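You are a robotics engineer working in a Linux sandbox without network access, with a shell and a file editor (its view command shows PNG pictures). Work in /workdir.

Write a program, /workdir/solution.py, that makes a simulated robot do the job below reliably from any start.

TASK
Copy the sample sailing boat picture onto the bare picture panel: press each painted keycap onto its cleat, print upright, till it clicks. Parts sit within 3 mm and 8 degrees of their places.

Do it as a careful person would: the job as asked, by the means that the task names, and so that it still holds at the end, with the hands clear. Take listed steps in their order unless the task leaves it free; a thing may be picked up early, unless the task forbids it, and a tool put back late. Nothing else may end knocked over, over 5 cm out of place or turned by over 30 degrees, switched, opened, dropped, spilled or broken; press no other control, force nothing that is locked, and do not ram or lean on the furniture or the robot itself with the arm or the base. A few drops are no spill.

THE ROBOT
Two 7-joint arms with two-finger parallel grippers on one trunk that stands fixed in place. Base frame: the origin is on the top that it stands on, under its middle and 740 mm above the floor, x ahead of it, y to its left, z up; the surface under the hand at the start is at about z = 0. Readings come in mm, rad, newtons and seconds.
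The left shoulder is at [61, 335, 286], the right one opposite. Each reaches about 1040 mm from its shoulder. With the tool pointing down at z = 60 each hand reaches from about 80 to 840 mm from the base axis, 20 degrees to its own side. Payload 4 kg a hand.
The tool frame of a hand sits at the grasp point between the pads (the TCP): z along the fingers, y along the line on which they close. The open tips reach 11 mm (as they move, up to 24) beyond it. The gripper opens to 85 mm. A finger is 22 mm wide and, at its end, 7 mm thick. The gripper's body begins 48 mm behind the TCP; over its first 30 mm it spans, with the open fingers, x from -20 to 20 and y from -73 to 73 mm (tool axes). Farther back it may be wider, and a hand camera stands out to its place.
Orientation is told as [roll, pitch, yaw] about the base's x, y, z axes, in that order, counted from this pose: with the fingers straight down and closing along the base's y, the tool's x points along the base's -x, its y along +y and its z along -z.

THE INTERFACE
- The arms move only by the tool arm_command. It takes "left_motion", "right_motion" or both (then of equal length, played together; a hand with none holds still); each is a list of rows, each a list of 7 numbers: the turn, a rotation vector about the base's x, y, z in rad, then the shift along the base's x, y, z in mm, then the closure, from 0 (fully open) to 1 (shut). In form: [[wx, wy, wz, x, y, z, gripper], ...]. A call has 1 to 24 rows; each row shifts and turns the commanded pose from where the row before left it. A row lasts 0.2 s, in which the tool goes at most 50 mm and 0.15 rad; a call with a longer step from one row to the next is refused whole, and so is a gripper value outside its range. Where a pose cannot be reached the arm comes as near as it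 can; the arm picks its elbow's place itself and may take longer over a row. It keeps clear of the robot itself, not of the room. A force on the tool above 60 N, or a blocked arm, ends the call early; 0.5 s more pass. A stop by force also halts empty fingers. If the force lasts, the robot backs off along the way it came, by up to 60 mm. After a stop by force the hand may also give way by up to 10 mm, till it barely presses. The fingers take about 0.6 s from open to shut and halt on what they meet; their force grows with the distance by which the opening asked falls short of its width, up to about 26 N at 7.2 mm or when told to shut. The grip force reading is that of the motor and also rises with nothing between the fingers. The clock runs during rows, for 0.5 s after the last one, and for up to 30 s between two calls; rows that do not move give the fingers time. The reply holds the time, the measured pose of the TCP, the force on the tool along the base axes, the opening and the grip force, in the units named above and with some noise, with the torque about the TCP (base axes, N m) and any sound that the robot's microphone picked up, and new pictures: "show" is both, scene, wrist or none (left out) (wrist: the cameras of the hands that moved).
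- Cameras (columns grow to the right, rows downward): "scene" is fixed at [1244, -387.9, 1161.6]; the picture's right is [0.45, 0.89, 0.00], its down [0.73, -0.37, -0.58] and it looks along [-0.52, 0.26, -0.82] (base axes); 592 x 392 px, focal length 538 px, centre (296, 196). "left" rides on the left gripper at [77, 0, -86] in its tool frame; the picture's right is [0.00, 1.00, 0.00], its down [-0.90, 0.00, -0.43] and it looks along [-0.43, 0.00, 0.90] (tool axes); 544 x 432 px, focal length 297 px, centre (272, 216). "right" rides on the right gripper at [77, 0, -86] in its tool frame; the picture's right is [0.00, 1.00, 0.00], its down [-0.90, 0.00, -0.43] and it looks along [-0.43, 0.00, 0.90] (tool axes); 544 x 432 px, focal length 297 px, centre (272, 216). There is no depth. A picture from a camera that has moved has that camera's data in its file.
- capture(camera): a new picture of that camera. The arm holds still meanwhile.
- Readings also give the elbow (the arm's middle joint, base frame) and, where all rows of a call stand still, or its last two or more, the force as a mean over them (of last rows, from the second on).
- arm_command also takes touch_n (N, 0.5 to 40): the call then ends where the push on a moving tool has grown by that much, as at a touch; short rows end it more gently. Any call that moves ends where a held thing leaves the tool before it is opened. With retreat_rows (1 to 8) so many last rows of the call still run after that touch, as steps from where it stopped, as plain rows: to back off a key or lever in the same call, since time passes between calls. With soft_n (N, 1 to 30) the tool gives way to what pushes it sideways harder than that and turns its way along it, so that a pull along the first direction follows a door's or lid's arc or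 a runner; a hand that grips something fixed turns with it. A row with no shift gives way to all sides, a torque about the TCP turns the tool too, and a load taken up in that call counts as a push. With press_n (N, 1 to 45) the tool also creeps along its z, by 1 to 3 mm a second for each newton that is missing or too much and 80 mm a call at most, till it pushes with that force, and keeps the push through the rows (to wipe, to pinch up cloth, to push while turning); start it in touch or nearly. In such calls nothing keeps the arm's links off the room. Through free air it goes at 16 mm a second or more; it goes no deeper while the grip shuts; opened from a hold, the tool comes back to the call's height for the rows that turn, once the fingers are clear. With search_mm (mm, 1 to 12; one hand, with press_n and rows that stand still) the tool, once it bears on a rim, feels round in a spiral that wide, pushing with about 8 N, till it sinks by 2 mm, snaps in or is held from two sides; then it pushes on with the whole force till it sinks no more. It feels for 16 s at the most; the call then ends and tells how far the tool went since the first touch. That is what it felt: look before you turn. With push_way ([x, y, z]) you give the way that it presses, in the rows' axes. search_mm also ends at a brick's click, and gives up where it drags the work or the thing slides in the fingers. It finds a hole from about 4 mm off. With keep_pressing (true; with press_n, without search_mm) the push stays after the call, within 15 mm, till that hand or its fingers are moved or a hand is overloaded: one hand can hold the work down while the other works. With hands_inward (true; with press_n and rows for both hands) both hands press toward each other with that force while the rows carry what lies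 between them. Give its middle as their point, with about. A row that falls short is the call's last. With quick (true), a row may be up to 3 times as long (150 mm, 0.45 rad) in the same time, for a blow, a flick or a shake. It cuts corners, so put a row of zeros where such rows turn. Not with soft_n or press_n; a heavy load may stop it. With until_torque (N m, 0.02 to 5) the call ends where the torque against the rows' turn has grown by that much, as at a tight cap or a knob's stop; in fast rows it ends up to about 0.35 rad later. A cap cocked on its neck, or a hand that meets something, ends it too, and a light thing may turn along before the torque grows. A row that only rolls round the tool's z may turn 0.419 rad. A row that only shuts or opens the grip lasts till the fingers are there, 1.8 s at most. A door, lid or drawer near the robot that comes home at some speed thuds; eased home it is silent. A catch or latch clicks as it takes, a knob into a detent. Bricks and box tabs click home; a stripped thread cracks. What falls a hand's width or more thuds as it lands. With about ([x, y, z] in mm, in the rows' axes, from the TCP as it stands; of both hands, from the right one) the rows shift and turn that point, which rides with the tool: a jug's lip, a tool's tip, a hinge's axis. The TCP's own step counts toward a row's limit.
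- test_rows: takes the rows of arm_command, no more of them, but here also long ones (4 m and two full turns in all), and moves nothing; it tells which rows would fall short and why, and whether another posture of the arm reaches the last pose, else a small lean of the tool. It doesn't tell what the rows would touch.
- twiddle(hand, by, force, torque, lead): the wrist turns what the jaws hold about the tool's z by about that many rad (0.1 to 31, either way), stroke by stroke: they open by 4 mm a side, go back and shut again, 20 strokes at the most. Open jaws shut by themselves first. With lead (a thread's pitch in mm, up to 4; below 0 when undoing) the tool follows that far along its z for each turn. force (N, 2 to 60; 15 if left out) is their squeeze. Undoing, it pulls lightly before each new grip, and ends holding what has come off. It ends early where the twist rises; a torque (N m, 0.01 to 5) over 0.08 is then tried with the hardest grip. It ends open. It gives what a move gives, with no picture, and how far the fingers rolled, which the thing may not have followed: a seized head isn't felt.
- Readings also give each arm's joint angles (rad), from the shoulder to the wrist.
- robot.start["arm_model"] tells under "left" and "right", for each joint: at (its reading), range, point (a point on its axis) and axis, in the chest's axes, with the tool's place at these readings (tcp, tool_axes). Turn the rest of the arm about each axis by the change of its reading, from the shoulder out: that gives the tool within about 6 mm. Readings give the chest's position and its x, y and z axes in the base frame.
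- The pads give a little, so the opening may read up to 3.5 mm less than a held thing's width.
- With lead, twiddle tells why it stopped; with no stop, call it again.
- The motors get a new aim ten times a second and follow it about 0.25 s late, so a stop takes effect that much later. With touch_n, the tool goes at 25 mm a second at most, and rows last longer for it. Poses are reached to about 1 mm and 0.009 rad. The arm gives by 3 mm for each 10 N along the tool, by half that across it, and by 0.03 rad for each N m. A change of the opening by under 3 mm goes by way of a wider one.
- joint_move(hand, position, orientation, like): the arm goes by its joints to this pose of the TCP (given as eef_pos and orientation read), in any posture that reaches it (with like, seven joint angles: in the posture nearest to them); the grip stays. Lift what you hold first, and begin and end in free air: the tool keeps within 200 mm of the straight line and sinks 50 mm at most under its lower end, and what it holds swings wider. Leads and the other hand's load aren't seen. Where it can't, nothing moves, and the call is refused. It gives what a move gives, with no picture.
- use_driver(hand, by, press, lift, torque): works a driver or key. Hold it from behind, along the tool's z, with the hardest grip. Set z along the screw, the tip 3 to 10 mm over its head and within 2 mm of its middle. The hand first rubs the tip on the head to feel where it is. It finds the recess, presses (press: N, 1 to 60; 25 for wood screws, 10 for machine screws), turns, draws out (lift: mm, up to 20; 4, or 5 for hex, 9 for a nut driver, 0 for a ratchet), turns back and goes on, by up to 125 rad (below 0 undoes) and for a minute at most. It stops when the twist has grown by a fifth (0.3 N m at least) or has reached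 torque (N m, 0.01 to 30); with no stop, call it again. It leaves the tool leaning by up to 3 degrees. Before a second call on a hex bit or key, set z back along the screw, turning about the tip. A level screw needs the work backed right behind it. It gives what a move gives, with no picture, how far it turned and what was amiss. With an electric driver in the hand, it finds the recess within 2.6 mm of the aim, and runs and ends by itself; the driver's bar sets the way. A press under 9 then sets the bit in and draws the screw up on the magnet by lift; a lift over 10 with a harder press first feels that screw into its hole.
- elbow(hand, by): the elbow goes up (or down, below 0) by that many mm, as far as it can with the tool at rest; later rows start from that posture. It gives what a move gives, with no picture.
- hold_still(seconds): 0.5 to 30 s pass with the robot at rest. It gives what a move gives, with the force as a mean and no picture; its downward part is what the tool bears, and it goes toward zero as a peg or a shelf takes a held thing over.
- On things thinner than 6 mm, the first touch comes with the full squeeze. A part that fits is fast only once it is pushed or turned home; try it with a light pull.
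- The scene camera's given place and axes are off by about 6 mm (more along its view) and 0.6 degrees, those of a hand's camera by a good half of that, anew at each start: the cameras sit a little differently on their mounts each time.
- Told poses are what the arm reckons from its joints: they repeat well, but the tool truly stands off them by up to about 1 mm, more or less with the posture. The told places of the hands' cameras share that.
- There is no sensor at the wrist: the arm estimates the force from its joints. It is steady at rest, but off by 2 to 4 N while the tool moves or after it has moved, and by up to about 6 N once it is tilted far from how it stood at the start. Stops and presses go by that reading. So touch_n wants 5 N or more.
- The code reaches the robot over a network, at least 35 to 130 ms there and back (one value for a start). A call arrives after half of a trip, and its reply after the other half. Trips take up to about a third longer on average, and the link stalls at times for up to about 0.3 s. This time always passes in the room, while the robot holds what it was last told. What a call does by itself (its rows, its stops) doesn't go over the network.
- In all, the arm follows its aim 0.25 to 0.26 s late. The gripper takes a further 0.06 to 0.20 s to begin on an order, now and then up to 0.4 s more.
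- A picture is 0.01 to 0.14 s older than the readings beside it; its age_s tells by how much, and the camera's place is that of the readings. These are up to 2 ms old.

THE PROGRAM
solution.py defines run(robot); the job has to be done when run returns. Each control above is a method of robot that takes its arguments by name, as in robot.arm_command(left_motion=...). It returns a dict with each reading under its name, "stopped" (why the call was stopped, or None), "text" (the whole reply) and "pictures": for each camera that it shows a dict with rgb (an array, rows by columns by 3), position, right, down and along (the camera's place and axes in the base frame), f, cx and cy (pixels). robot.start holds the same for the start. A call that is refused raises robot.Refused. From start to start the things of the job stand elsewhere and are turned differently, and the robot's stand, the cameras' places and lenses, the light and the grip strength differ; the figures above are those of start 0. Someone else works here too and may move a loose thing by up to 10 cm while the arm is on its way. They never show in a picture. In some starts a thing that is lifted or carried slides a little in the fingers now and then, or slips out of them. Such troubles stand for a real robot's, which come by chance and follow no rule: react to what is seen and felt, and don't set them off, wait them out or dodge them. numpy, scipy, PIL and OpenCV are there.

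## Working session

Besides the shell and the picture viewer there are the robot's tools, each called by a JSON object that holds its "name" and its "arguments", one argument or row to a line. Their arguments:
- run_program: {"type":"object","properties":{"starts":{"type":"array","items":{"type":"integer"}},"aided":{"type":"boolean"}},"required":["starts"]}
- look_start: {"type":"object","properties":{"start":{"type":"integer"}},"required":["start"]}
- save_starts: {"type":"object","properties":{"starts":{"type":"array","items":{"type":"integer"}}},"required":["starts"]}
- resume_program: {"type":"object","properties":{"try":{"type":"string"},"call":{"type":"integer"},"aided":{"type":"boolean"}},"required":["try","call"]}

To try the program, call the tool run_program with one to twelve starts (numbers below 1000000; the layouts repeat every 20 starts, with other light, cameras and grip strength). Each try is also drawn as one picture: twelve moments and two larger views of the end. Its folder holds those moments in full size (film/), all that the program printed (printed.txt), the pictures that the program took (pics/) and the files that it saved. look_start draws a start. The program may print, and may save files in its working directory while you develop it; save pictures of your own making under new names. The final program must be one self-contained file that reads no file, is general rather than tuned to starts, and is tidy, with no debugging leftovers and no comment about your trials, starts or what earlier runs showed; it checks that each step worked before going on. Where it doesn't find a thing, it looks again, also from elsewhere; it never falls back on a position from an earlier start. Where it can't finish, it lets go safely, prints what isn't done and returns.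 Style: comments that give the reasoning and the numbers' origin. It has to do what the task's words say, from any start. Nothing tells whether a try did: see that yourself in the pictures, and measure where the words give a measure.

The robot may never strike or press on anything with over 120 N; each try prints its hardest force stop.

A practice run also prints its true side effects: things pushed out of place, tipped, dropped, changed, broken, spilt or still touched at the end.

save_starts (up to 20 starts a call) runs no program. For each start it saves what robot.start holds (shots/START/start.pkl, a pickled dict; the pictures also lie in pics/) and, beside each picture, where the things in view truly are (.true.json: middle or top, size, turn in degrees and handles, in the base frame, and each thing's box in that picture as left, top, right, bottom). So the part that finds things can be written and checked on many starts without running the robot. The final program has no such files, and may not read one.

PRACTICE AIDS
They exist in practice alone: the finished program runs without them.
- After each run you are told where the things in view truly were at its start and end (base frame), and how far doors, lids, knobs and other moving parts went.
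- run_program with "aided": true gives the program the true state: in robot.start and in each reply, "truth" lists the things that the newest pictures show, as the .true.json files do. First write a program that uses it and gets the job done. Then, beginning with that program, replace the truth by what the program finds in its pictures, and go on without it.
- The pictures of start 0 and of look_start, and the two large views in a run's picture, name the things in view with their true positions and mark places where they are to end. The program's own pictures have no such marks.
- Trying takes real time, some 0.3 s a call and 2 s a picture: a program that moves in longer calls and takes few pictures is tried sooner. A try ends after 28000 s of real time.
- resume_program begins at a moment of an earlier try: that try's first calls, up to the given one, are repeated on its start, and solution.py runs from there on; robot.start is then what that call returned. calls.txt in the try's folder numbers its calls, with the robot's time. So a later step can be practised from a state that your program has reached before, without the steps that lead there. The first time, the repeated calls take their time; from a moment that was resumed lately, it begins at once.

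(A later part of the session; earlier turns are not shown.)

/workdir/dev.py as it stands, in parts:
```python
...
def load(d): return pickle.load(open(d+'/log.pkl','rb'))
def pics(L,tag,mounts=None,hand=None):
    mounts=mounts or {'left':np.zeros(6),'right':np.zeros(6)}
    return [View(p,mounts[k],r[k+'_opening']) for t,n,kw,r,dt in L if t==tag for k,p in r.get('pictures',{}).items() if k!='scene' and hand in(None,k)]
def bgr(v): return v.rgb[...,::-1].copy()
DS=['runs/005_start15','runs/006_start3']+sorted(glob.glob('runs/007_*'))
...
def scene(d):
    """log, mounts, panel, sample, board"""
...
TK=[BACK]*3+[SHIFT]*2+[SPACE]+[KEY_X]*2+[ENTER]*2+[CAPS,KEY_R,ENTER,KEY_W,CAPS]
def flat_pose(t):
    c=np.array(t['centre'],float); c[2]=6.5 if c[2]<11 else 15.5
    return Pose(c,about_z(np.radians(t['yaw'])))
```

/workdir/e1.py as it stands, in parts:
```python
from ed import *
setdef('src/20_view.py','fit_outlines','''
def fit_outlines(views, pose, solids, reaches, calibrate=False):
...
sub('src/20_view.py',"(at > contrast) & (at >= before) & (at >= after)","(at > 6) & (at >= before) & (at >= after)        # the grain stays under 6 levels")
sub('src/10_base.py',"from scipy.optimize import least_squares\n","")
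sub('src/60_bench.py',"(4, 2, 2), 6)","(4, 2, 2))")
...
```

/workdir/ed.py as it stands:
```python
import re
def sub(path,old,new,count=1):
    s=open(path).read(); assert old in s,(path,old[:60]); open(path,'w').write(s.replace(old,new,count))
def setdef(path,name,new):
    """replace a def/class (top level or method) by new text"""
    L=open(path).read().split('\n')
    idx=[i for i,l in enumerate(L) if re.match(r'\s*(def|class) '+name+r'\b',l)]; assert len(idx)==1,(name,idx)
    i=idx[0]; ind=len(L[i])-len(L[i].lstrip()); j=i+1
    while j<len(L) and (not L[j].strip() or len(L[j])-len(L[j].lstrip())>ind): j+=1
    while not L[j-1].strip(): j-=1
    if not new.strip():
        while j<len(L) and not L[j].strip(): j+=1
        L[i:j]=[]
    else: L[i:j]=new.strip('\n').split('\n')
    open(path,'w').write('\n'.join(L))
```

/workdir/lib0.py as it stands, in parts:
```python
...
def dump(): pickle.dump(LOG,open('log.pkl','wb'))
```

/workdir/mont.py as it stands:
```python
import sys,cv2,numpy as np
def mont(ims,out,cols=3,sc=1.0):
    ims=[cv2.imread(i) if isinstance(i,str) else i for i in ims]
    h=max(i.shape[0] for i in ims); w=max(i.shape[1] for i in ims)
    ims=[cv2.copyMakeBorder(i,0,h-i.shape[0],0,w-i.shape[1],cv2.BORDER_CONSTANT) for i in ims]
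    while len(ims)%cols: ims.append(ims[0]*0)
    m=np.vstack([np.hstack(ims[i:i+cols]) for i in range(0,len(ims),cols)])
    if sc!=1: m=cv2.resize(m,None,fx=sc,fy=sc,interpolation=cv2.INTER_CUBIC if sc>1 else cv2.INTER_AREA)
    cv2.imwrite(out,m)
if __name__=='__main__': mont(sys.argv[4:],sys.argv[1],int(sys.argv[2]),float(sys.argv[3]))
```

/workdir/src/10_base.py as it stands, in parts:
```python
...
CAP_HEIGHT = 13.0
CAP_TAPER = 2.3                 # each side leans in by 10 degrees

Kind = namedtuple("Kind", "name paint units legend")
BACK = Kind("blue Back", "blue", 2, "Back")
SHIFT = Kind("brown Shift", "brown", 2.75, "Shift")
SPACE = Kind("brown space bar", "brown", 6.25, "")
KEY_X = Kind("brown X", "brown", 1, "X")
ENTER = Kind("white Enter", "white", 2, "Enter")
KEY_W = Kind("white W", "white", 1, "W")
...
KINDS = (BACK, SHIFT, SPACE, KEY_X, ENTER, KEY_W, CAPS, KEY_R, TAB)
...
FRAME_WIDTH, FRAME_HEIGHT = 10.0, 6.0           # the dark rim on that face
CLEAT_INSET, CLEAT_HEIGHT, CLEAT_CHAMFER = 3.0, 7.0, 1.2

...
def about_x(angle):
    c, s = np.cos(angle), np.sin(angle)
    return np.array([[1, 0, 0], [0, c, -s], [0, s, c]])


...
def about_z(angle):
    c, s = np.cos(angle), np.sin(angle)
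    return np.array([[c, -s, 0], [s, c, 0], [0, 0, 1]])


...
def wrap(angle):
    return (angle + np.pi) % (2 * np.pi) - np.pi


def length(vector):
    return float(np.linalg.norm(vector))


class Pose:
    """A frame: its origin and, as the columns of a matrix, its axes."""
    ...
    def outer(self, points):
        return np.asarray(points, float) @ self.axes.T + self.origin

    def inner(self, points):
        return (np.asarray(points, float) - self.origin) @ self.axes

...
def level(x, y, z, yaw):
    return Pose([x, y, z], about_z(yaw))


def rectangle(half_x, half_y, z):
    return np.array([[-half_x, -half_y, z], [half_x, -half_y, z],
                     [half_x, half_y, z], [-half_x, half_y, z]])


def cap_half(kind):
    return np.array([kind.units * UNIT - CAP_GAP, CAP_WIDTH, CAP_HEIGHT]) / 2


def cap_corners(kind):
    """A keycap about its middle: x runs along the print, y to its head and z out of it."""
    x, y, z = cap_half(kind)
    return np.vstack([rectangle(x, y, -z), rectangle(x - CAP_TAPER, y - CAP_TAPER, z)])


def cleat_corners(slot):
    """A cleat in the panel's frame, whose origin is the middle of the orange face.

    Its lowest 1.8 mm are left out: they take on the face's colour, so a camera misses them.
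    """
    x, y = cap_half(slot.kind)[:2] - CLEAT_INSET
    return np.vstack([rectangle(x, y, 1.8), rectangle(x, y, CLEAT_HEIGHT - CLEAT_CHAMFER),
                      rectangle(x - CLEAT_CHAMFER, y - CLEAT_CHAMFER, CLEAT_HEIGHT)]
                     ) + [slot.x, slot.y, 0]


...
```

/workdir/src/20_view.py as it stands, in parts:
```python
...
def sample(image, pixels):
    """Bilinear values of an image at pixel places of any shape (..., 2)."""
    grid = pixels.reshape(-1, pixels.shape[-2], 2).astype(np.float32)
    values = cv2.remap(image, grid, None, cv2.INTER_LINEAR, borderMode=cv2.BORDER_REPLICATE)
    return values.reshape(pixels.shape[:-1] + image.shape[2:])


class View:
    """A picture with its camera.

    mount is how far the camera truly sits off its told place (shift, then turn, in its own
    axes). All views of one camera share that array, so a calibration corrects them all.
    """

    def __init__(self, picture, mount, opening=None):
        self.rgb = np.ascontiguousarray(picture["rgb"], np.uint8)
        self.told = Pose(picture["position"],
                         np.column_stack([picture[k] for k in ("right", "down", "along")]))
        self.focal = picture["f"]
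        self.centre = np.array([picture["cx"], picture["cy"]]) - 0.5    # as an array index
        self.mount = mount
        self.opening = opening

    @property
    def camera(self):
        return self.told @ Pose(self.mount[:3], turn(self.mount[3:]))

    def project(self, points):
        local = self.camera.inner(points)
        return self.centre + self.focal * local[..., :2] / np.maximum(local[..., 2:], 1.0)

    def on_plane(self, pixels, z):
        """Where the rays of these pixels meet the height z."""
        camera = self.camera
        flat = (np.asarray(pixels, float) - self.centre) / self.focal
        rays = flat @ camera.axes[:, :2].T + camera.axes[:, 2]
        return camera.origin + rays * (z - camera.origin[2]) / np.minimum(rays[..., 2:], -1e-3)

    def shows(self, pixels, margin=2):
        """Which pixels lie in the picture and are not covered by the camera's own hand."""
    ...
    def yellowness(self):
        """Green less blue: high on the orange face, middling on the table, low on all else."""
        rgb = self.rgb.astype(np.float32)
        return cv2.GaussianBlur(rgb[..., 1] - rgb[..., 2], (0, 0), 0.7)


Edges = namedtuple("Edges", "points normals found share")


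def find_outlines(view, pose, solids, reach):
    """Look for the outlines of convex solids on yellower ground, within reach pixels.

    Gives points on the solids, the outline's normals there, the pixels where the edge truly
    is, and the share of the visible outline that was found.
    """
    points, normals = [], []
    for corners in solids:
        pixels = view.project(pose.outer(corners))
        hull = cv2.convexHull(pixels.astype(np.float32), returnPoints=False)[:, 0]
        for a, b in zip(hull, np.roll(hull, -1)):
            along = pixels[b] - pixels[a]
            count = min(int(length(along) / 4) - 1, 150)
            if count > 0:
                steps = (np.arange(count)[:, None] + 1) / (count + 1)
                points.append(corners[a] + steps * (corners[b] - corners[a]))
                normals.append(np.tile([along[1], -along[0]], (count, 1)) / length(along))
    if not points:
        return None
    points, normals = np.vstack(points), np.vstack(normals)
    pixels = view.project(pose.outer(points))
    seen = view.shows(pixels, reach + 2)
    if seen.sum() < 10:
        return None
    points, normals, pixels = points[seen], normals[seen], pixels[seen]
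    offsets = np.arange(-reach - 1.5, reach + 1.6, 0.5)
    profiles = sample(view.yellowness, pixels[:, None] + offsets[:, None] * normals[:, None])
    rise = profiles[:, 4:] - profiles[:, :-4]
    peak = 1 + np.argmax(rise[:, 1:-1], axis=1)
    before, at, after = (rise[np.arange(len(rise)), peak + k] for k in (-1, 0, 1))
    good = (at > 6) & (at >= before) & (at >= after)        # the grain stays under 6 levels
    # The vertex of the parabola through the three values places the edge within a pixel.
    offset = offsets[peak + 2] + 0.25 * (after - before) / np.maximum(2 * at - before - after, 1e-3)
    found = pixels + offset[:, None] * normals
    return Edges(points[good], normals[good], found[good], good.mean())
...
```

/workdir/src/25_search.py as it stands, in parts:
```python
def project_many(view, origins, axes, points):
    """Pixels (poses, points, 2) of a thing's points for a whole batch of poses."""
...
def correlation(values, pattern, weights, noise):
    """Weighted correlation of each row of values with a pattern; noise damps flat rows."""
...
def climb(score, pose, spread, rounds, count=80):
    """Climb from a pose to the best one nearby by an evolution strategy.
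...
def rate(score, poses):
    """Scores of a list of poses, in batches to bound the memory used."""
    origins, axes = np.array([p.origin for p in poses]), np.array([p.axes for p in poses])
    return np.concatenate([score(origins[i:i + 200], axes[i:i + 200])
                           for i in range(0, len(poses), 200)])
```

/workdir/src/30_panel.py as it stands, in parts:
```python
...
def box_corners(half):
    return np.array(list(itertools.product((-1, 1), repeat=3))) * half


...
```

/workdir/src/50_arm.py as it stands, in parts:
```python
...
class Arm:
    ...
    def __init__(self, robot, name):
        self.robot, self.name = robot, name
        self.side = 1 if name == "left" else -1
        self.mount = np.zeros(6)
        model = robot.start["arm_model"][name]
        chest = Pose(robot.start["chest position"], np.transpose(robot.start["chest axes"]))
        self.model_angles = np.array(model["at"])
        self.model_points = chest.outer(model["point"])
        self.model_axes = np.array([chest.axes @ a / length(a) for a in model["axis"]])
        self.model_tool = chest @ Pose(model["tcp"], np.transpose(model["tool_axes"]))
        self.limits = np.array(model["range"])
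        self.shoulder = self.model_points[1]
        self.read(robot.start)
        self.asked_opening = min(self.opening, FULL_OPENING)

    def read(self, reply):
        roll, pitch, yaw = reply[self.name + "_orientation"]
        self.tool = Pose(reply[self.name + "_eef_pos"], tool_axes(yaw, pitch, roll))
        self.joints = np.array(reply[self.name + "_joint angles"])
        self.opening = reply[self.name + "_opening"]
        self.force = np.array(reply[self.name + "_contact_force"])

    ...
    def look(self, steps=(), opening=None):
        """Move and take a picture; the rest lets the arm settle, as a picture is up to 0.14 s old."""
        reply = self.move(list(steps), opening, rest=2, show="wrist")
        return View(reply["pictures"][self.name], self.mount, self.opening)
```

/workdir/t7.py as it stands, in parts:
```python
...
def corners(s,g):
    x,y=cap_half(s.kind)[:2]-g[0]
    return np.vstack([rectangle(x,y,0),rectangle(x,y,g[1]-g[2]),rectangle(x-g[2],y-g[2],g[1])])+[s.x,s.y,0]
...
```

View /workdir/m.png

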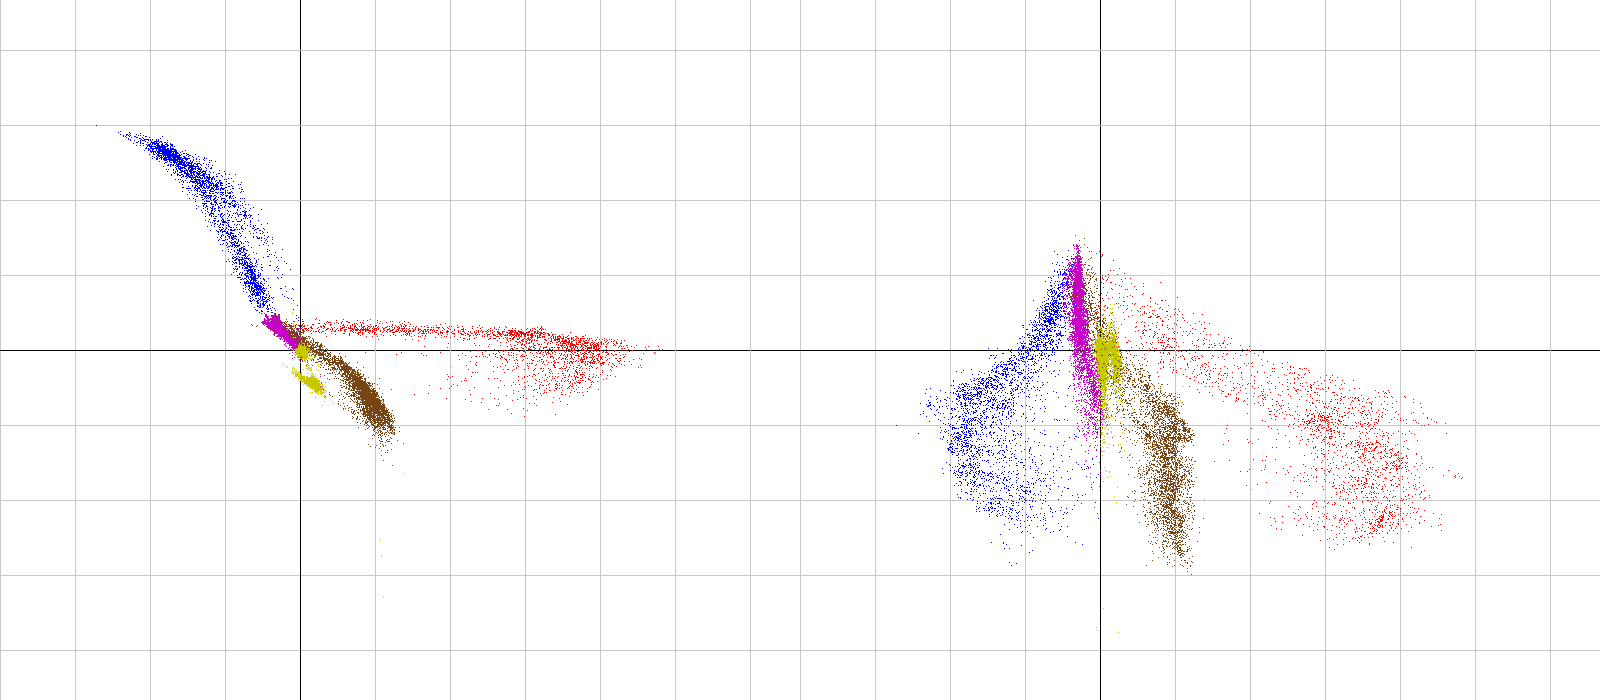

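```bash
cd /workdir && python - <<'EOF'
from ed import *
p='src/20_view.py'
sub(p,'''class View:
    """A picture with its camera.

    mount is how far the camera truly sits off its told place (shift, then turn, in its own
    axes). All views of one camera share that array, so a calibration corrects them all.
    """

    def __init__(self, picture, mount, opening=None):''','''def ramp(values, low, high):
    return np.clip((values - low) / (high - low), 0, 1)


class Calibration:
    """What has been learnt about a camera. All its views share this, so it corrects them all."""

    def __init__(self):
        self.mount = np.zeros(6)    # shift and turn off its told place, in its own axes
        self.grey = np.zeros(2)     # the redness and blueness with which it shows the board


class View:
    """A picture with its camera; for a hand camera, with the opening of the fingers in it."""

    def __init__(self, picture, calibration, opening=None):''')
sub(p,'''        self.mount = mount
        self.opening = opening
''','''        self.mount, self.grey = calibration.mount, calibration.grey
        self.opening = opening
        self.known = np.zeros(self.rgb.shape[:2], np.uint8)
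''')
sub(p,'''        return cv2.GaussianBlur(rgb[..., 1] - rgb[..., 2], (0, 0), 0.7)
''','''        return cv2.GaussianBlur(rgb[..., 1] - rgb[..., 2], (0, 0), 0.7)

    @cached_property
    def tones(self):
        """Brightness, redness and blueness as logarithms, so that shade changes only the first."""
        red, green, blue = cv2.split(np.log(cv2.GaussianBlur(self.rgb + np.float32(10), (0, 0), 0.7)))
        return (red + green + blue) / 3, red - green, blue - green

    @cached_property
    def paints(self):
        """For each paint, how much each pixel looks like it, from 0 to 1.

        Against the board, (redness, blueness) is (0.04, -0.1) on the table, (-0.07, 0.07) on white,
        (0.22, -0.14) on brown, (0.8, 0) on red, (-0.35, 0.6) on blue and (-0.6, -0.4) on green.
        """
        red, blue = self.tones[1] - float(self.grey[0]), self.tones[2] - float(self.grey[1])
        likeness = {
            "blue": ramp(blue, 0.15, 0.3),
            "green": ramp(red + blue, -0.12, -0.35) * ramp(red, -0.08, -0.2),
            "red": ramp(red + 0.5 * blue, 0.22, 0.42),
            "brown": ramp(red + 0.6 * blue, 0.03, 0.09) * ramp(red, 0.48, 0.36) * ramp(blue, -0.42, -0.32),
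            "white": ramp(blue - red, 0.015, 0.09) * ramp(blue, 0.25, 0.16) * ramp(red, -0.25, -0.16)}
        return {paint: np.where(self.known, np.minimum(image, 0.4), image)
                for paint, image in likeness.items()}

    @cached_property
    def creases(self):
        """Products (uu, uv, vv) of the picture's slopes, scaled to 1 on the crest of a clear edge."""
        products = 0
        for tone, weight in zip(self.tones, (1, 1.5, 1.5)):
            u, v = (cv2.Sobel(tone, -1, *order, scale=weight / 8) for order in ((1, 0), (0, 1)))
            products = products + np.dstack([u * u, u * v, v * v])
        crest = cv2.dilate(products[..., 0] + products[..., 2], np.ones((5, 5), np.uint8))
        return products / (crest + 0.025 ** 2)[..., None]       # wood grain slopes less than that

    def mark_known(self, corners):
        """Note where a known convex thing shows, so that it isn't taken for a loose keycap."""
        ahead = corners[self.camera.inner(corners)[:, 2] > 5]
        if len(ahead) > 2:
            cv2.fillConvexPoly(self.known, cv2.convexHull(self.project(ahead).round().astype(np.int32)), 1)
''')
sub('src/50_arm.py','self.mount = np.zeros(6)','self.calibration = Calibration()')
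sub('src/50_arm.py','self.mount, self.opening','self.calibration, self.opening')
sub('dev.py','''    return [View(p,mounts[k],r''','''    return [View(p,mkcal(mounts,k),r''')
open('dev.py','a').write('''
def mkcal(M,k):
    c=Calibration(); c.mount=M[k]; c.grey=GREY.setdefault((id(M),k),np.zeros(2)); KEEP.append(M); return c
GREY={}; KEEP=[]
def draw(im,v,kind,pose,col=(0,255,0),sc=1,off=(0,0)):
    px=((v.project(pose.outer(cap_corners(kind)))-off+.5)*sc-.5)
    for a,b in CAP_EDGES: cv2.line(im,tuple((px[a]*8).astype(int).tolist()),tuple((px[b]*8).astype(int).tolist()),(0,0,255) if {a,b}=={6,7} else col,1,cv2.LINE_AA,3)
def crop(v,kind,pose,txt='',r=50,out=150):
    c=v.project(pose.origin).round().astype(int); off=c-r; sc=out/(2*r)
    im=cv2.resize(cv2.getRectSubPix(bgr(v),(2*r,2*r),(float(c[0])-.5,float(c[1])-.5)),(out,out),interpolation=cv2.INTER_CUBIC)
    if kind: draw(im,v,kind,pose,sc=sc,off=off)
    cv2.putText(im,txt,(2,12),0,.42,(0,0,0),3); cv2.putText(im,txt,(2,12),0,.42,(255,255,255),1); return im
''')
p='src/10_base.py'
sub(p,'"name paint units legend")','"name paint units legend em")       # em: the size of its type')
for k,e in (('"Back")',10),('"Shift")',10),('6.25, "")',10),('"X")',11),('"Enter")',10),('"W")',11),('"Caps")',10),('"R")',11),('"Tab")',10)): sub(p,k,k[:-1]+', %s)'%e)
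EOF
cat > src/40_caps.py <<'EOF'
# ---------------------------------------------------------------------------------------------
# Finding keycaps
# ---------------------------------------------------------------------------------------------

# The bold type of the prints: each letter's width and strokes, in hundredths of an em.
LETTERS = {
    "B": (72, "14,0 14,63 45,63 56,57 56,46 45,37 14,37 47,36 60,27 60,14 48,6 14,6"),
    "C": (72, "62,53 52,62 35,64 18,56 11,35 18,13 35,5 52,7 63,18"),
    "E": (67, "56,63 14,63 14,6 57,6 | 14,35 52,35"),
    "R": (72, "14,0 14,69 14,63 46,63 59,56 59,41 46,32 14,32 | 42,32 62,0"),
    "S": (67, "54,55 45,63 24,64 13,55 15,43 50,31 57,20 48,6 22,5 10,15"),
    "T": (54, "7,63 54,63 | 30,63 30,0"),
    "W": (94, "6,73 26,0 47,69 68,0 88,73"),
    "X": (67, "7,75 62,-6 | 60,75 5,-6"),
    "a": (56, "12,41 17,48 34,48 42,38 43,6 50,4 | 42,29 20,28 10,18 12,7 24,4 41,16"),
    "b": (61, "14,0 14,69 | 15,38 26,48 42,47 50,34 50,18 42,5 26,4 15,14"),
    "c": (56, "45,40 38,48 22,48 11,36 11,16 22,4 38,4 46,13"),
    "e": (56, "11,28 46,28 42,43 29,49 15,43 11,28 14,10 29,4 44,10"),
    "f": (33, "16,0 16,62 22,67 28,67 | 7,48 27,48"),
    "h": (61, "14,0 14,69 | 15,34 28,48 42,47 48,36 48,0"),
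    "i": (28, "14,0 14,47 | 14,67 14,68"),
    "k": (56, "14,0 14,69 | 44,49 17,24 | 28,30 48,0"),
    "n": (61, "14,0 14,47 | 15,34 28,48 42,47 48,36 48,0"),
    "p": (61, "14,-15 14,47 | 15,38 26,48 42,47 50,34 50,18 42,5 26,4 15,14"),
    "r": (39, "14,0 14,47 | 15,32 24,46 32,48"),
    "s": (56, "44,42 35,49 19,48 11,39 17,30 40,23 45,14 36,4 19,4 10,11"),
    "t": (33, "17,59 16,10 21,4 26,4 | 7,48 26,48"),
}
STROKE_WIDTH, LETTER_HEIGHT = 13, 69

# A keycap's faces (underside, top, four sides) and edges, by the numbers of its corners.
CAP_FACES = ((3, 2, 1, 0), (4, 5, 6, 7), (0, 1, 5, 4), (1, 2, 6, 5), (2, 3, 7, 6), (3, 0, 4, 7))
CAP_EDGES = np.array([pair for pair in itertools.combinations(range(8), 2)
                      if sum(set(pair) <= set(face) for face in CAP_FACES) == 2])
EDGE_FACES = np.array([[set(edge) <= set(face) for edge in CAP_EDGES] for face in CAP_FACES], int)
ON_ITS_SIDE = np.pi / 2 + np.arctan(CAP_TAPER / CAP_HEIGHT)
RESTING_TILTS = (0.0, ON_ITS_SIDE, np.pi)

Cap = namedtuple("Cap", "kind pose rating")
Blob = namedtuple("Blob", "paint pixel area")


def grid(us, vs):
    return np.array(list(itertools.product(us, vs)))


def print_pattern(kind):
    """Points on a keycap's top and how bright its print makes them."""
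    canvas, left, baseline = np.zeros((200, 400), np.uint8), 60, 65
    for letter in kind.legend:
        width, strokes = LETTERS[letter]
        for stroke in strokes.split("|"):
            points = np.array([point.split(",") for point in stroke.split()], np.int32)
            cv2.polylines(canvas, [points + np.int32([left, baseline])], False, 255, STROKE_WIDTH - 1)
        left += width
    canvas[baseline + LETTER_HEIGHT:] = 0           # strokes end square, which tells X from X on its side
    if "p" not in kind.legend:
        canvas[:baseline] = 0
    x, y, width, height = cv2.boundingRect(canvas)
    reach = np.minimum(cap_half(kind)[:2] - CAP_TAPER - 0.8, [width * kind.em / 200 + 1.5, 5.5])
    step = 0.45 if len(kind.legend) == 1 else 0.7
    flat = grid(np.arange(-reach[0], reach[0], step), np.arange(-reach[1], reach[1], step))
    blurred = cv2.GaussianBlur(canvas / np.float32(255), (0, 0), 4)         # as a camera shows it
    ink = sample(blurred, flat * 100 / kind.em + [x + (width - 1) / 2, y + (height - 1) / 2])
    return np.c_[flat, np.full(len(flat), CAP_HEIGHT / 2)], -ink if kind.paint == "white" else ink


@cache
class Likeness:
    """Rates how well poses of one kind of keycap explain a picture, in mm2 of evidence."""

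    EDGE_STEPS = np.linspace(0.12, 0.88, 7, dtype=np.float32)[:, None]
    EDGE_WORTH = 2.5            # an edge counts as a strip of paint so many mm wide
    PRINT_WORTH = 2.5           # and a print as so many times its area

    def __init__(self, kind):
        self.kind, self.corners = kind, cap_corners(kind)
        skin, self.face_of, areas, normals = [], [], [], []
        for number, face in enumerate(CAP_FACES):
            a, b, c, d = self.corners[list(face)]
            counts = [int(np.clip(length(side) / 3, 4, 14)) for side in (b - a, d - a)]
            u, v = grid(*[(np.arange(n) + 0.5) / n for n in counts]).T[..., None]
            skin.append((1 - v) * (a + u * (b - a)) + v * (d + u * (c - d)))
            across = np.cross(c - a, d - b) / 2
            normals.append(across / length(across))
            areas += [length(across) / len(u)] * len(u)
            self.face_of += [number] * len(u)
        self.skin, self.areas, self.normals = np.vstack(skin), np.array(areas), np.array(normals)
        self.middles = self.corners[np.array(CAP_FACES)].mean(1)
        x, y, z = cap_half(kind)
        flat = grid(np.linspace(0.8 - x, x - 0.8, 14), np.linspace(0.8 - y, y - 0.8, 12))
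        rim = np.any(np.abs(flat) > [x - 2.5, y - 2.5], axis=1)
        # Patterns by face: the light rim round the hollow underside, and the print on top.
        self.patterns = [(np.c_[flat, np.full(len(flat), -z)], rim.astype(np.float32), 2 * x * y)]
        self.inked = np.zeros(len(self.skin), bool)
        if kind.legend:
            points, ink = print_pattern(kind)
            self.patterns.append((points, ink, self.PRINT_WORTH * np.prod(np.ptp(points[:, :2], axis=0))))
            self.inked = (np.array(self.face_of) == 1) & (np.abs(self.skin[:, 0]) < points[:, 0].max())

    def weigh(self, view, origins, axes, patterns=True):
        """The evidence for each pose, and the most that there could be."""
        eye = np.einsum("nij,ni->nj", axes, view.camera.origin - origins)[:, None] - self.middles
        facing = np.maximum(np.sum(eye * self.normals, 2) / np.linalg.norm(eye, axis=2), 0)

        pixels = project_many(view, origins, axes, self.skin)
        paint = sample(view.paints[self.kind.paint], pixels)
        if self.inked.any():
            paint[:, self.inked] += sample(view.paints["white"], pixels[:, self.inked])
        area = facing[:, self.face_of] * self.areas * view.shows(pixels)
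        evidence, most = np.sum(area * (2 * np.minimum(paint, 1) - 1), 1), area.sum(1)

        ends = project_many(view, origins, axes, self.corners)[:, CAP_EDGES]
        along = ends[:, :, 1] - ends[:, :, 0]
        pixels = ends[:, :, :1] + self.EDGE_STEPS * along[:, :, None]
        span = np.linalg.norm(along, axis=2, keepdims=True) + 1e-6
        u, v = along[..., :1] / span, along[..., 1:] / span
        uu, uv, vv = np.moveaxis(sample(view.creases, pixels), -1, 0)
        faces_seen = ((facing > 0.05) @ EDGE_FACES)[..., None]
        millimetres = span * np.linalg.norm(eye[:, :1], axis=2, keepdims=True) / view.focal
        area = self.EDGE_WORTH * millimetres / len(self.EDGE_STEPS) * (faces_seen > 0) * view.shows(pixels)
        evidence += np.sum(area * (uu * v * v - 2 * uv * u * v + vv * u * u - 0.15), (1, 2))
        most += 0.85 * area.sum((1, 2))

        for face, (points, pattern, worth) in enumerate(self.patterns if patterns else ()):
            if facing[:, face].any():
                pixels = project_many(view, origins, axes, points)
                seen = view.shows(pixels, 0)
                area = worth * facing[:, face] * seen.mean(1)
                evidence += area * (correlation(sample(view.tones[0], pixels), pattern, seen, 0.05) - 0.25)
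                most += 0.75 * area
        return evidence, most

    def score(self, views, patterns=True):
        return lambda origins, axes: sum(self.weigh(view, origins, axes, patterns)[0] for view in views)

    def rating(self, view, pose):
        """The share of the possible evidence that one pose has; a mere glimpse rates low."""
        evidence, most = self.weigh(view, pose.origin[None], pose.axes[None])
        return float(evidence[0] / max(most[0], self.areas.sum() / 4))


def find_blobs(view):
    """Patches of paint, large enough to be a good part of a keycap."""
    blobs, coloured = [], np.zeros(view.rgb.shape[:2], np.uint8)
    for paint, likeness in view.paints.items():
        # White comes last, as the prints on the other paints are white too.
        mask = ((likeness > 0.6) & (coloured == 0)).astype(np.uint8)
        mask = cv2.morphologyEx(mask, cv2.MORPH_OPEN, np.ones((2, 2), np.uint8))
        mask = cv2.morphologyEx(mask, cv2.MORPH_CLOSE, np.ones((5, 5), np.uint8))
        for outline in cv2.findContours(mask, cv2.RETR_EXTERNAL, cv2.CHAIN_APPROX_SIMPLE)[0]:
            hull = cv2.convexHull(outline)
            pixel = np.array(cv2.minAreaRect(hull)[0])
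            scale = view.camera.inner(view.on_plane(pixel, CAP_HEIGHT))[2] / view.focal
            if cv2.contourArea(outline) > max(20, 45 / scale ** 2) and view.shows(pixel):
                blobs.append(Blob(paint, pixel, cv2.contourArea(hull) * scale ** 2))
                cv2.fillConvexPoly(coloured, hull, 1)
                cv2.polylines(coloured, [hull], True, 1, 4)
    return blobs


def resting(kind, place, ground, yaw, tilt):
    """Pose of a keycap that lies on one of its faces on level ground."""
    axes = about_z(yaw) @ about_x(tilt)
    return Pose([place[0], place[1], ground - np.min(cap_corners(kind) @ axes[2])], axes)


def turned_alike(kind, pose):
    """The poses that give the same shape, but another way up of the print."""
    count = 4 if kind.units == 1 else 2
    return [pose @ level(0, 0, 0, 2 * np.pi * k / count) for k in range(count)]


def fit_cap(views, blob, grounds):
    """The keycap that best explains a blob of the first view, on one of these ground heights."""
    def best(results):
        return max(results, key=lambda result: result[1])

    rough = []
    for kind in (kind for kind in KINDS if kind.paint == blob.paint):
        score = Likeness(kind).score(views, patterns=False)
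        slide = 1.0 + 0.06 * cap_half(kind)[0]
        for tilt, ground in itertools.product(RESTING_TILTS, grounds):
            place = views[0].on_plane(blob.pixel, ground + 0.6 * CAP_HEIGHT)
            guesses = [resting(kind, place + [dx, dy, 0], ground, yaw, tilt)
                       for dx, dy in ((0, 0), (3, 0), (-3, 0), (0, 3), (0, -3))
                       for yaw in np.radians(np.arange(0, 360 if tilt == ON_ITS_SIDE else 180, 10))]
            guess = guesses[np.argmax(rate(score, guesses))]
            rough.append((*climb(score, guess, [slide, slide, 0, 0, 0, 0.08], 5, 40), kind))
    rough.sort(key=lambda result: -result[1])

    def read_print(kind, pose, spread):
        score = Likeness(kind).score(views)
        pose, _ = best(climb(score, guess, spread, 4, 30) for guess in turned_alike(kind, pose))
        return *climb(score, pose, spread, 6, 40), kind

    pose, value, kind = best(read_print(kind, pose, [0.5, 0.5, 0, 0, 0, 0.03])
                             for pose, _, kind in rough[:4])
    if len(views) > 1:      # two views also tell a keycap that leans on something
        for start, _, other_kind in rough[:3]:
            score = Likeness(other_kind).score(views, patterns=False)
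            leaning, _ = climb(score, start, [1.5, 1.5, 2.5, 0.25, 0.25, 0.08], 12, 60)
            leaning, other_value, _ = read_print(other_kind, leaning, [0.4, 0.4, 0.5, 0.04, 0.04, 0.02])
            if other_value - 0.06 * abs(other_value) > value:       # more freedom always fits a little better
                pose, value, kind = leaning, other_value - 0.06 * abs(other_value), other_kind
    return Cap(kind, pose, min(Likeness(kind).rating(view, pose) for view in views))


EOF
cat > t9.py <<'EOF'
exec(open('dev.py').read())
def setgrey(L,M,P,B):
    rnd=np.random.default_rng(0)
    for h in M:
        V=pics(L,'sweep',M,h); pts=B.outer(np.c_[rnd.uniform(-1,1,(2000,2))*[390,150],np.zeros(2000)]); pts=pts[np.abs(P.inner(pts)[:,0])>170]
        V[0].grey[:]=np.median(np.vstack([sample(np.dstack(v.tones[1:]),px)[v.shows(px)] for v in V for px in [v.project(pts)]]),0)
if __name__=='__main__':
  ims=[]; out=[]
  for d in [DS[int(i)] for i in sys.argv[1]]:
    L,M,P,S,B=scene(d); T=L[0][3]['truth'][1:]; setgrey(L,M,P,B)
    for i,t in enumerate(T):
        V=pics(L,'cap%d'%i,M)
        if not V: continue
        for v in V: v.mark_known(P.outer(box_corners([116,139,15])+[0,0,-8]))
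        c=np.array(t['centre'],float); t0=time.time()
        bl=find_blobs(V[0]); 
        if not bl: print(d,i,'none'); continue
        b=min(bl,key=lambda b:length(b.pixel-V[0].project(c)))
        e=np.max(np.abs(B.inner(V[0].on_plane(b.pixel,13))[:2])-[400,160]); gr=[0] if e>25 else [9] if e<-25 else [0,9]
        cap=fit_cap(V,b,gr); dy=np.degrees(wrap(cap.pose.yaw-np.radians(t['yaw'])))
        err=cap.pose.origin-(flat_pose(t).origin if t['tilt']==0 else c)
        bad=cap.kind!=TK[i] or abs(dy)>3 or length(err)>2 or abs(np.degrees(cap.pose.tilt)-t['tilt'])>3 or cap.rating<.5
        out.append((d,i,KINDS.index(cap.kind),cap.pose.origin,cap.pose.axes,cap.rating,err,dy,t))
        if bad or t['tilt']:
            print(d[-7:],i,TK[i].name,'' if cap.kind==TK[i] else cap.kind.name,err.round(1),round(dy),'tilt',t['tilt'],round(np.degrees(cap.pose.tilt)),'r',round(cap.rating,2),'%.1fs'%(time.time()-t0))
            ims+=[crop(v,cap.kind,cap.pose,d[-2:]+' %d'%i) for v in V]
  mont(ims,'m%s.png'%sys.argv[1][0],10); pickle.dump(out,open('fit%s.pkl'%sys.argv[1][0],'wb'))
EOF
export OMP_NUM_THREADS=1; python t9.py 0123 > o0.txt 2>&1 & python t9.py 4567 > o1.txt 2>&1; wait; cat o0.txt o1.txt; python mont.py m.png 1 1 m0.png m4.png
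```

```text
start15 3 brown Shift  [-0.2 -0.3  1.5] 0 tilt 13 13 r 0.63 0.7s
start15 8 white Enter  [-0.2  0.2  0.8] 0 tilt 100 99 r 0.66 0.8s
start15 14 red Caps  [-0.4  1.2 -0.3] 179 tilt 100 100 r 0.79 0.8s
_start3 12 white Enter  [0.6 1.  1.7] 0 tilt 0 2 r 0.6 0.7s
_start1 1 blue Back  [0.9 0.1 0.8] 0 tilt 28 26 r 0.8 0.5s
_start1 3 brown Shift  [ 0.3 -0.7 -0.2] 0 tilt 14 13 r 0.62 0.8s
_start1 5 brown space bar  [0.2 1.8 3.5] 0 tilt 7 6 r 0.58 0.8s
_start1 11 red R  [ 0.3 -0.6  1.1] 0 tilt 28 27 r 0.71 0.7s
_start1 13 white W  [ 0.2 -0.1  1.3] 0 tilt 0 3 r 0.68 0.6s
_start1 14 red Caps  [ 0.8 -0.   0.4] 0 tilt 15 17 r 0.62 0.6s
start13 1 blue Back  [ 0.7 -0.   2.3] 0 tilt 0 4 r 0.79 0.4s
start14 1 blue Back  [ 0.9 -0.6  1.9] 0 tilt 0 1 r 0.75 0.5s
start14 7 brown X  [1.1 0.2 1.1] 179 tilt 0 5 r 0.72 0.8s
start14 12 white Enter  [ 0.5 -0.7  1.9] -1 tilt 0 4 r 0.55 0.6s
start16 2 blue Back  [-0.9  0.9  1.8] 0 tilt 0 1 r 0.79 0.5s
start16 5 brown space bar  [-0.8  2.9  0. ] 0 tilt 0 0 r 0.64 0.5s
start16 10 red Caps  [-0.3  0.5  1.1] 180 tilt 100 101 r 0.7 0.8s
start16 13 white W  [ 0.  -0.8  1.1] 0 tilt 0 4 r 0.55 0.6s
_start7 0 blue Back  [-1.4 -0.3  0.6] -1 tilt 23 23 r 0.71 0.5s
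_start7 4 brown Shift  [ 0.7 -0.9 -1.2] -2 tilt 10 14 r 0.46 0.6s
_start7 13 white W  [-1.4  0.8  0.9] -178 tilt 100 96 r 0.48 0.5s
_start8 1 blue Back  [-1.3  1.6  1.8] 0 tilt 0 2 r 0.77 0.4s
_start8 8 white Enter  [-0.7  2.5  0. ] 0 tilt 0 0 r 0.74 0.5s
_start8 14 red Caps  [-0.9  0.3  0.7] 0 tilt 38 35 r 0.73 0.6s
```

View /workdir/m.png

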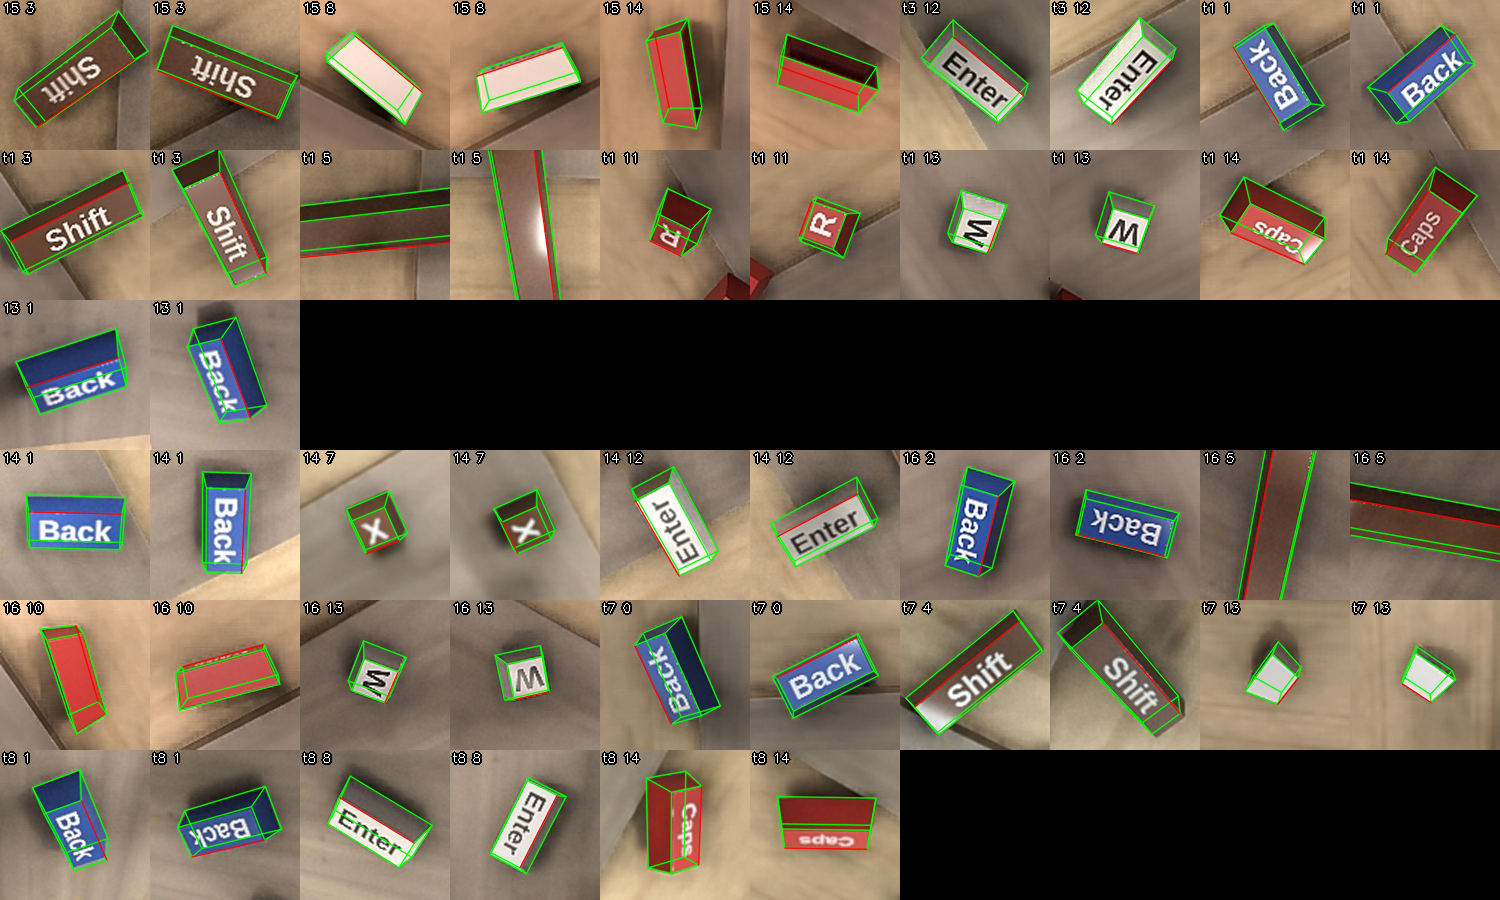

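```bash
cd /workdir && cat > t10.py <<'EOF'
__name__='x'; exec(open('t9.py').read())
F=pickle.load(open('fit0.pkl','rb'))+pickle.load(open('fit4.pkl','rb'))
acc={}; dims=[]
for d in DS:
    L,M,P,S,B=scene(d); setgrey(L,M,P,B)
    for dd,i,k,o,ax,r,err,dy,t in F:
        if dd!=d or t['tilt']>0: continue
        kind=KINDS[k]; V=pics(L,'cap%d'%i,M); pose=Pose(o,ax)
        if abs(dy)>90: pose=pose@level(0,0,0,np.pi)
        lk=Likeness.__wrapped__(kind)
        pose,_=climb(lk.score(V),pose,[.4,.4,.6,0,0,.02],8,40)
        # rectified top
        xs=np.arange(-22,22,.1)+.05; ys=-(np.arange(-9,9,.1)+.05)
        G=np.dstack(np.meshgrid(xs,ys)+(np.full((len(ys),len(xs)),6.5),))
        for v in V: acc.setdefault(k,[]).append(sample(v.rgb,v.project(pose.outer(G))).astype(float))
        # dims by edges only
        c0=lk.corners.copy(); lk.areas=lk.areas*0; p=np.zeros(5)
        def setc(p):
            x,y,z=cap_half(kind); lk.corners=np.vstack([rectangle(x+p[0],y+p[1],-z),rectangle(x-2.3+p[2],y-2.3+p[3],z+p[4])])
        sc=lk.score(V,False)
        for it in range(3):
            for j in range(5):
                vals=[]
                ds=np.arange(-.8,.81,.1)
                for e in ds:
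                    q=p.copy(); q[j]+=e; setc(q); vals.append(sc(pose.origin[None],pose.axes[None])[0])
                p[j]+=ds[np.argmax(vals)]
            setc(p); pose,_=climb(sc,pose,[.2,.2,.3,0,0,.01],5,30)
        dims.append([k,*p,*(pose.origin-flat_pose(t).origin)])
dims=np.array(dims); print(np.median(dims,0),dims.std(0))
ims=[]
for k in sorted(acc):
    print(KINDS[k].name,(dims[:,0]==k).sum(),np.median(dims[dims[:,0]==k],0)[1:])
    im=np.mean(acc[k],0); kind=KINDS[k]
    if kind.legend:
        g=cv2.GaussianBlur(np.log(im+10).mean(2).astype(np.float32),(0,0),3); res=[]
        for em in np.arange(8,14,.1):
            pts,ink=print_pattern(kind._replace(em=em))
            for dx in np.arange(-1,1.01,.1):
                px=(pts[None,:,:2]+np.c_[np.full(21,dx),np.arange(-1,1.01,.1)][:,None])*[10,-10]+[219.5,89.5]
                c=correlation(sample(g,px),ink,np.ones(px.shape[:2]),0); res.append((c.max(),em,dx,c.argmax()*.1-1))
        print('   em',np.round(max(res),2))
    ims.append(im.astype(np.uint8)[...,::-1].copy())
mont(ims,'m.png',3)
EOF
python t10.py
```

```text
[ 3.   -0.2  -0.1   0.1   0.1  -0.3  -0.03  0.19  1.14] [2.   0.23 0.2  0.25 0.15 0.44 0.76 0.84 0.72]
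blue Back 8 [-0.3  -0.15  0.1   0.1  -0.55 -0.4   0.52  1.84]
   em [ 0.97 10.8   0.1   0.  ]
brown Shift 6 [-0.2  -0.1   0.15  0.1  -0.5   0.07 -0.63  0.91]
   em [ 0.96 10.9  -0.    0.  ]
brown space bar 1 [-0.3  -0.    0.7  -0.   -0.6  -0.89  2.6   1.11]
brown X 10 [-0.3  -0.2  -0.   -0.   -0.3  -0.48  0.13  1.2 ]
   em [ 0.98 12.2  -0.    0.  ]
white Enter 12 [ 0.1  -0.    0.25  0.2  -0.15  0.43  0.55  0.89]
   em [ 0.96 10.4   0.1   0.  ]
white W 4 [-0.15 -0.1   0.25  0.1   0.2  -0.14  0.03  0.8 ]
   em [ 0.96 11.7  -0.    0.  ]
red Caps 3 [-0.6  -0.6   0.3   0.3   0.2   0.81  0.05  1.55]
   em [ 0.94  8.8  -0.3   0.  ]
red R 2 [-0.35 -0.2  -0.05  0.15 -1.    0.04  0.08  1.67]
   em [ 0.98 12.1  -0.1  -0.1 ]
```

View /workdir/m.png

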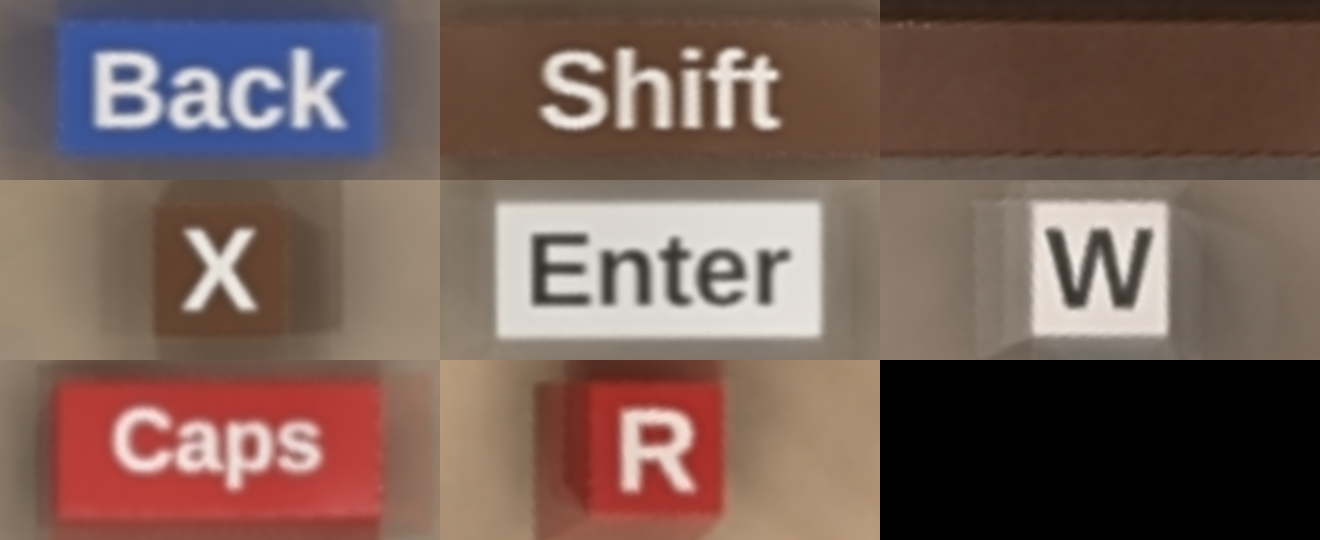

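```bash
cd /workdir && python - <<'EOF'
from ed import *
p='src/10_base.py'
for k,o,e in (('"Back"',10,10.8),('"Shift"',10,10.8),('6.25, ""',10,0),('"X"',11,12.2),('"Enter"',10,10.4),('"W"',11,11.7),('"Caps"',10,8.8),('"R"',11,12.2),('"Tab"',10,10.7)): sub(p,k+', %s)'%o,k+', %s)'%e)
sub(p,'3.0, 7.0, 1.2','3.0, 6.0, 1.2')
sub(p,'rectangle(x, y, 1.8)','rectangle(x, y, 1.0)')
sub(p,'Its lowest 1.8 mm are left out: they take on the face\'s colour, so a camera misses them.','Its lowest mm is left out: that takes on the face\'s colour, so a camera misses it.')
EOF
rm runs/*/geo.pkl; export OMP_NUM_THREADS=1; python t9.py 0123 > o0.txt 2>&1 & python t9.py 4567 > o1.txt 2>&1; wait; cat o0.txt o1.txt | grep -v "tilt [1-9]"; python t10.py | head -1; python - <<'EOF'
import pickle,numpy as np
F=pickle.load(open('/workdir/fit0.pkl','rb'))+pickle.load(open('/workdir/fit4.pkl','rb'))
print(np.percentile([f[5] for f in F],[0,10,50,90]).round(2)); print([(round(f[7]),f[8]['tilt']) for f in F if f[2]==3])
EOF
```

```text
start16 5 brown space bar  [-1.1  3.   0.1] 0 tilt 0 2 r 0.62 0.7s
start16 13 white W  [ 0.1 -0.7  0.5] 0 tilt 0 3 r 0.56 0.8s
_start8 1 blue Back  [-1.3  1.6  1.4] 0 tilt 0 1 r 0.79 0.6s
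_start8 8 white Enter  [-0.7  2.4  0. ] 0 tilt 0 0 r 0.76 0.7s
[ 3.   -0.2  -0.2   0.2   0.1  -0.3  -0.01  0.16  0.36] [2.   0.35 0.2  0.2  0.16 0.48 0.75 0.86 0.66]
[0.48 0.57 0.71 0.81]
[(1, 0), (0, 0), (0, 0), (-1, 0), (-1, 0), (0, 0), (-1, 0), (-1, 0), (1, 0), (0, 0)]
```

```bash
cd /workdir && cat >> dev.py <<'EOF'
PC=dict(blue=(255,0,0),green=(0,255,0),red=(0,0,255),brown=(0,140,200),white=(255,255,255))
def paintim(v): return np.clip(sum(im[...,None]*np.array(PC[k]) for k,im in v.paints.items()),0,255).astype(np.uint8)
def setgrey(L,M,P,B):
    rnd=np.random.default_rng(0)
    for h in M:
        V=pics(L,'sweep',M,h); pts=B.outer(np.c_[rnd.uniform(-1,1,(2000,2))*[390,150],np.zeros(2000)]); pts=pts[np.abs(P.inner(pts)[:,0])>170]
        V[0].grey[:]=np.median(np.vstack([sample(np.dstack(v.tones[1:]),px)[v.shows(px)] for v in V for px in [v.project(pts)]]),0)
EOF
cat > t8.py <<'EOF'
exec(open('dev.py').read())
a=[];b=[]
for d,k in ((0,5),(3,2),(4,6),(7,1)):
    L,M,P,S,B=scene(DS[d]); setgrey(L,M,P,B); v=pics(L,'sweep',M)[k]; a.append(bgr(v)); b.append(paintim(v))
mont(a+b,'m.png',4,.75)
EOF
python t8.py
```

```text
(no output)
```

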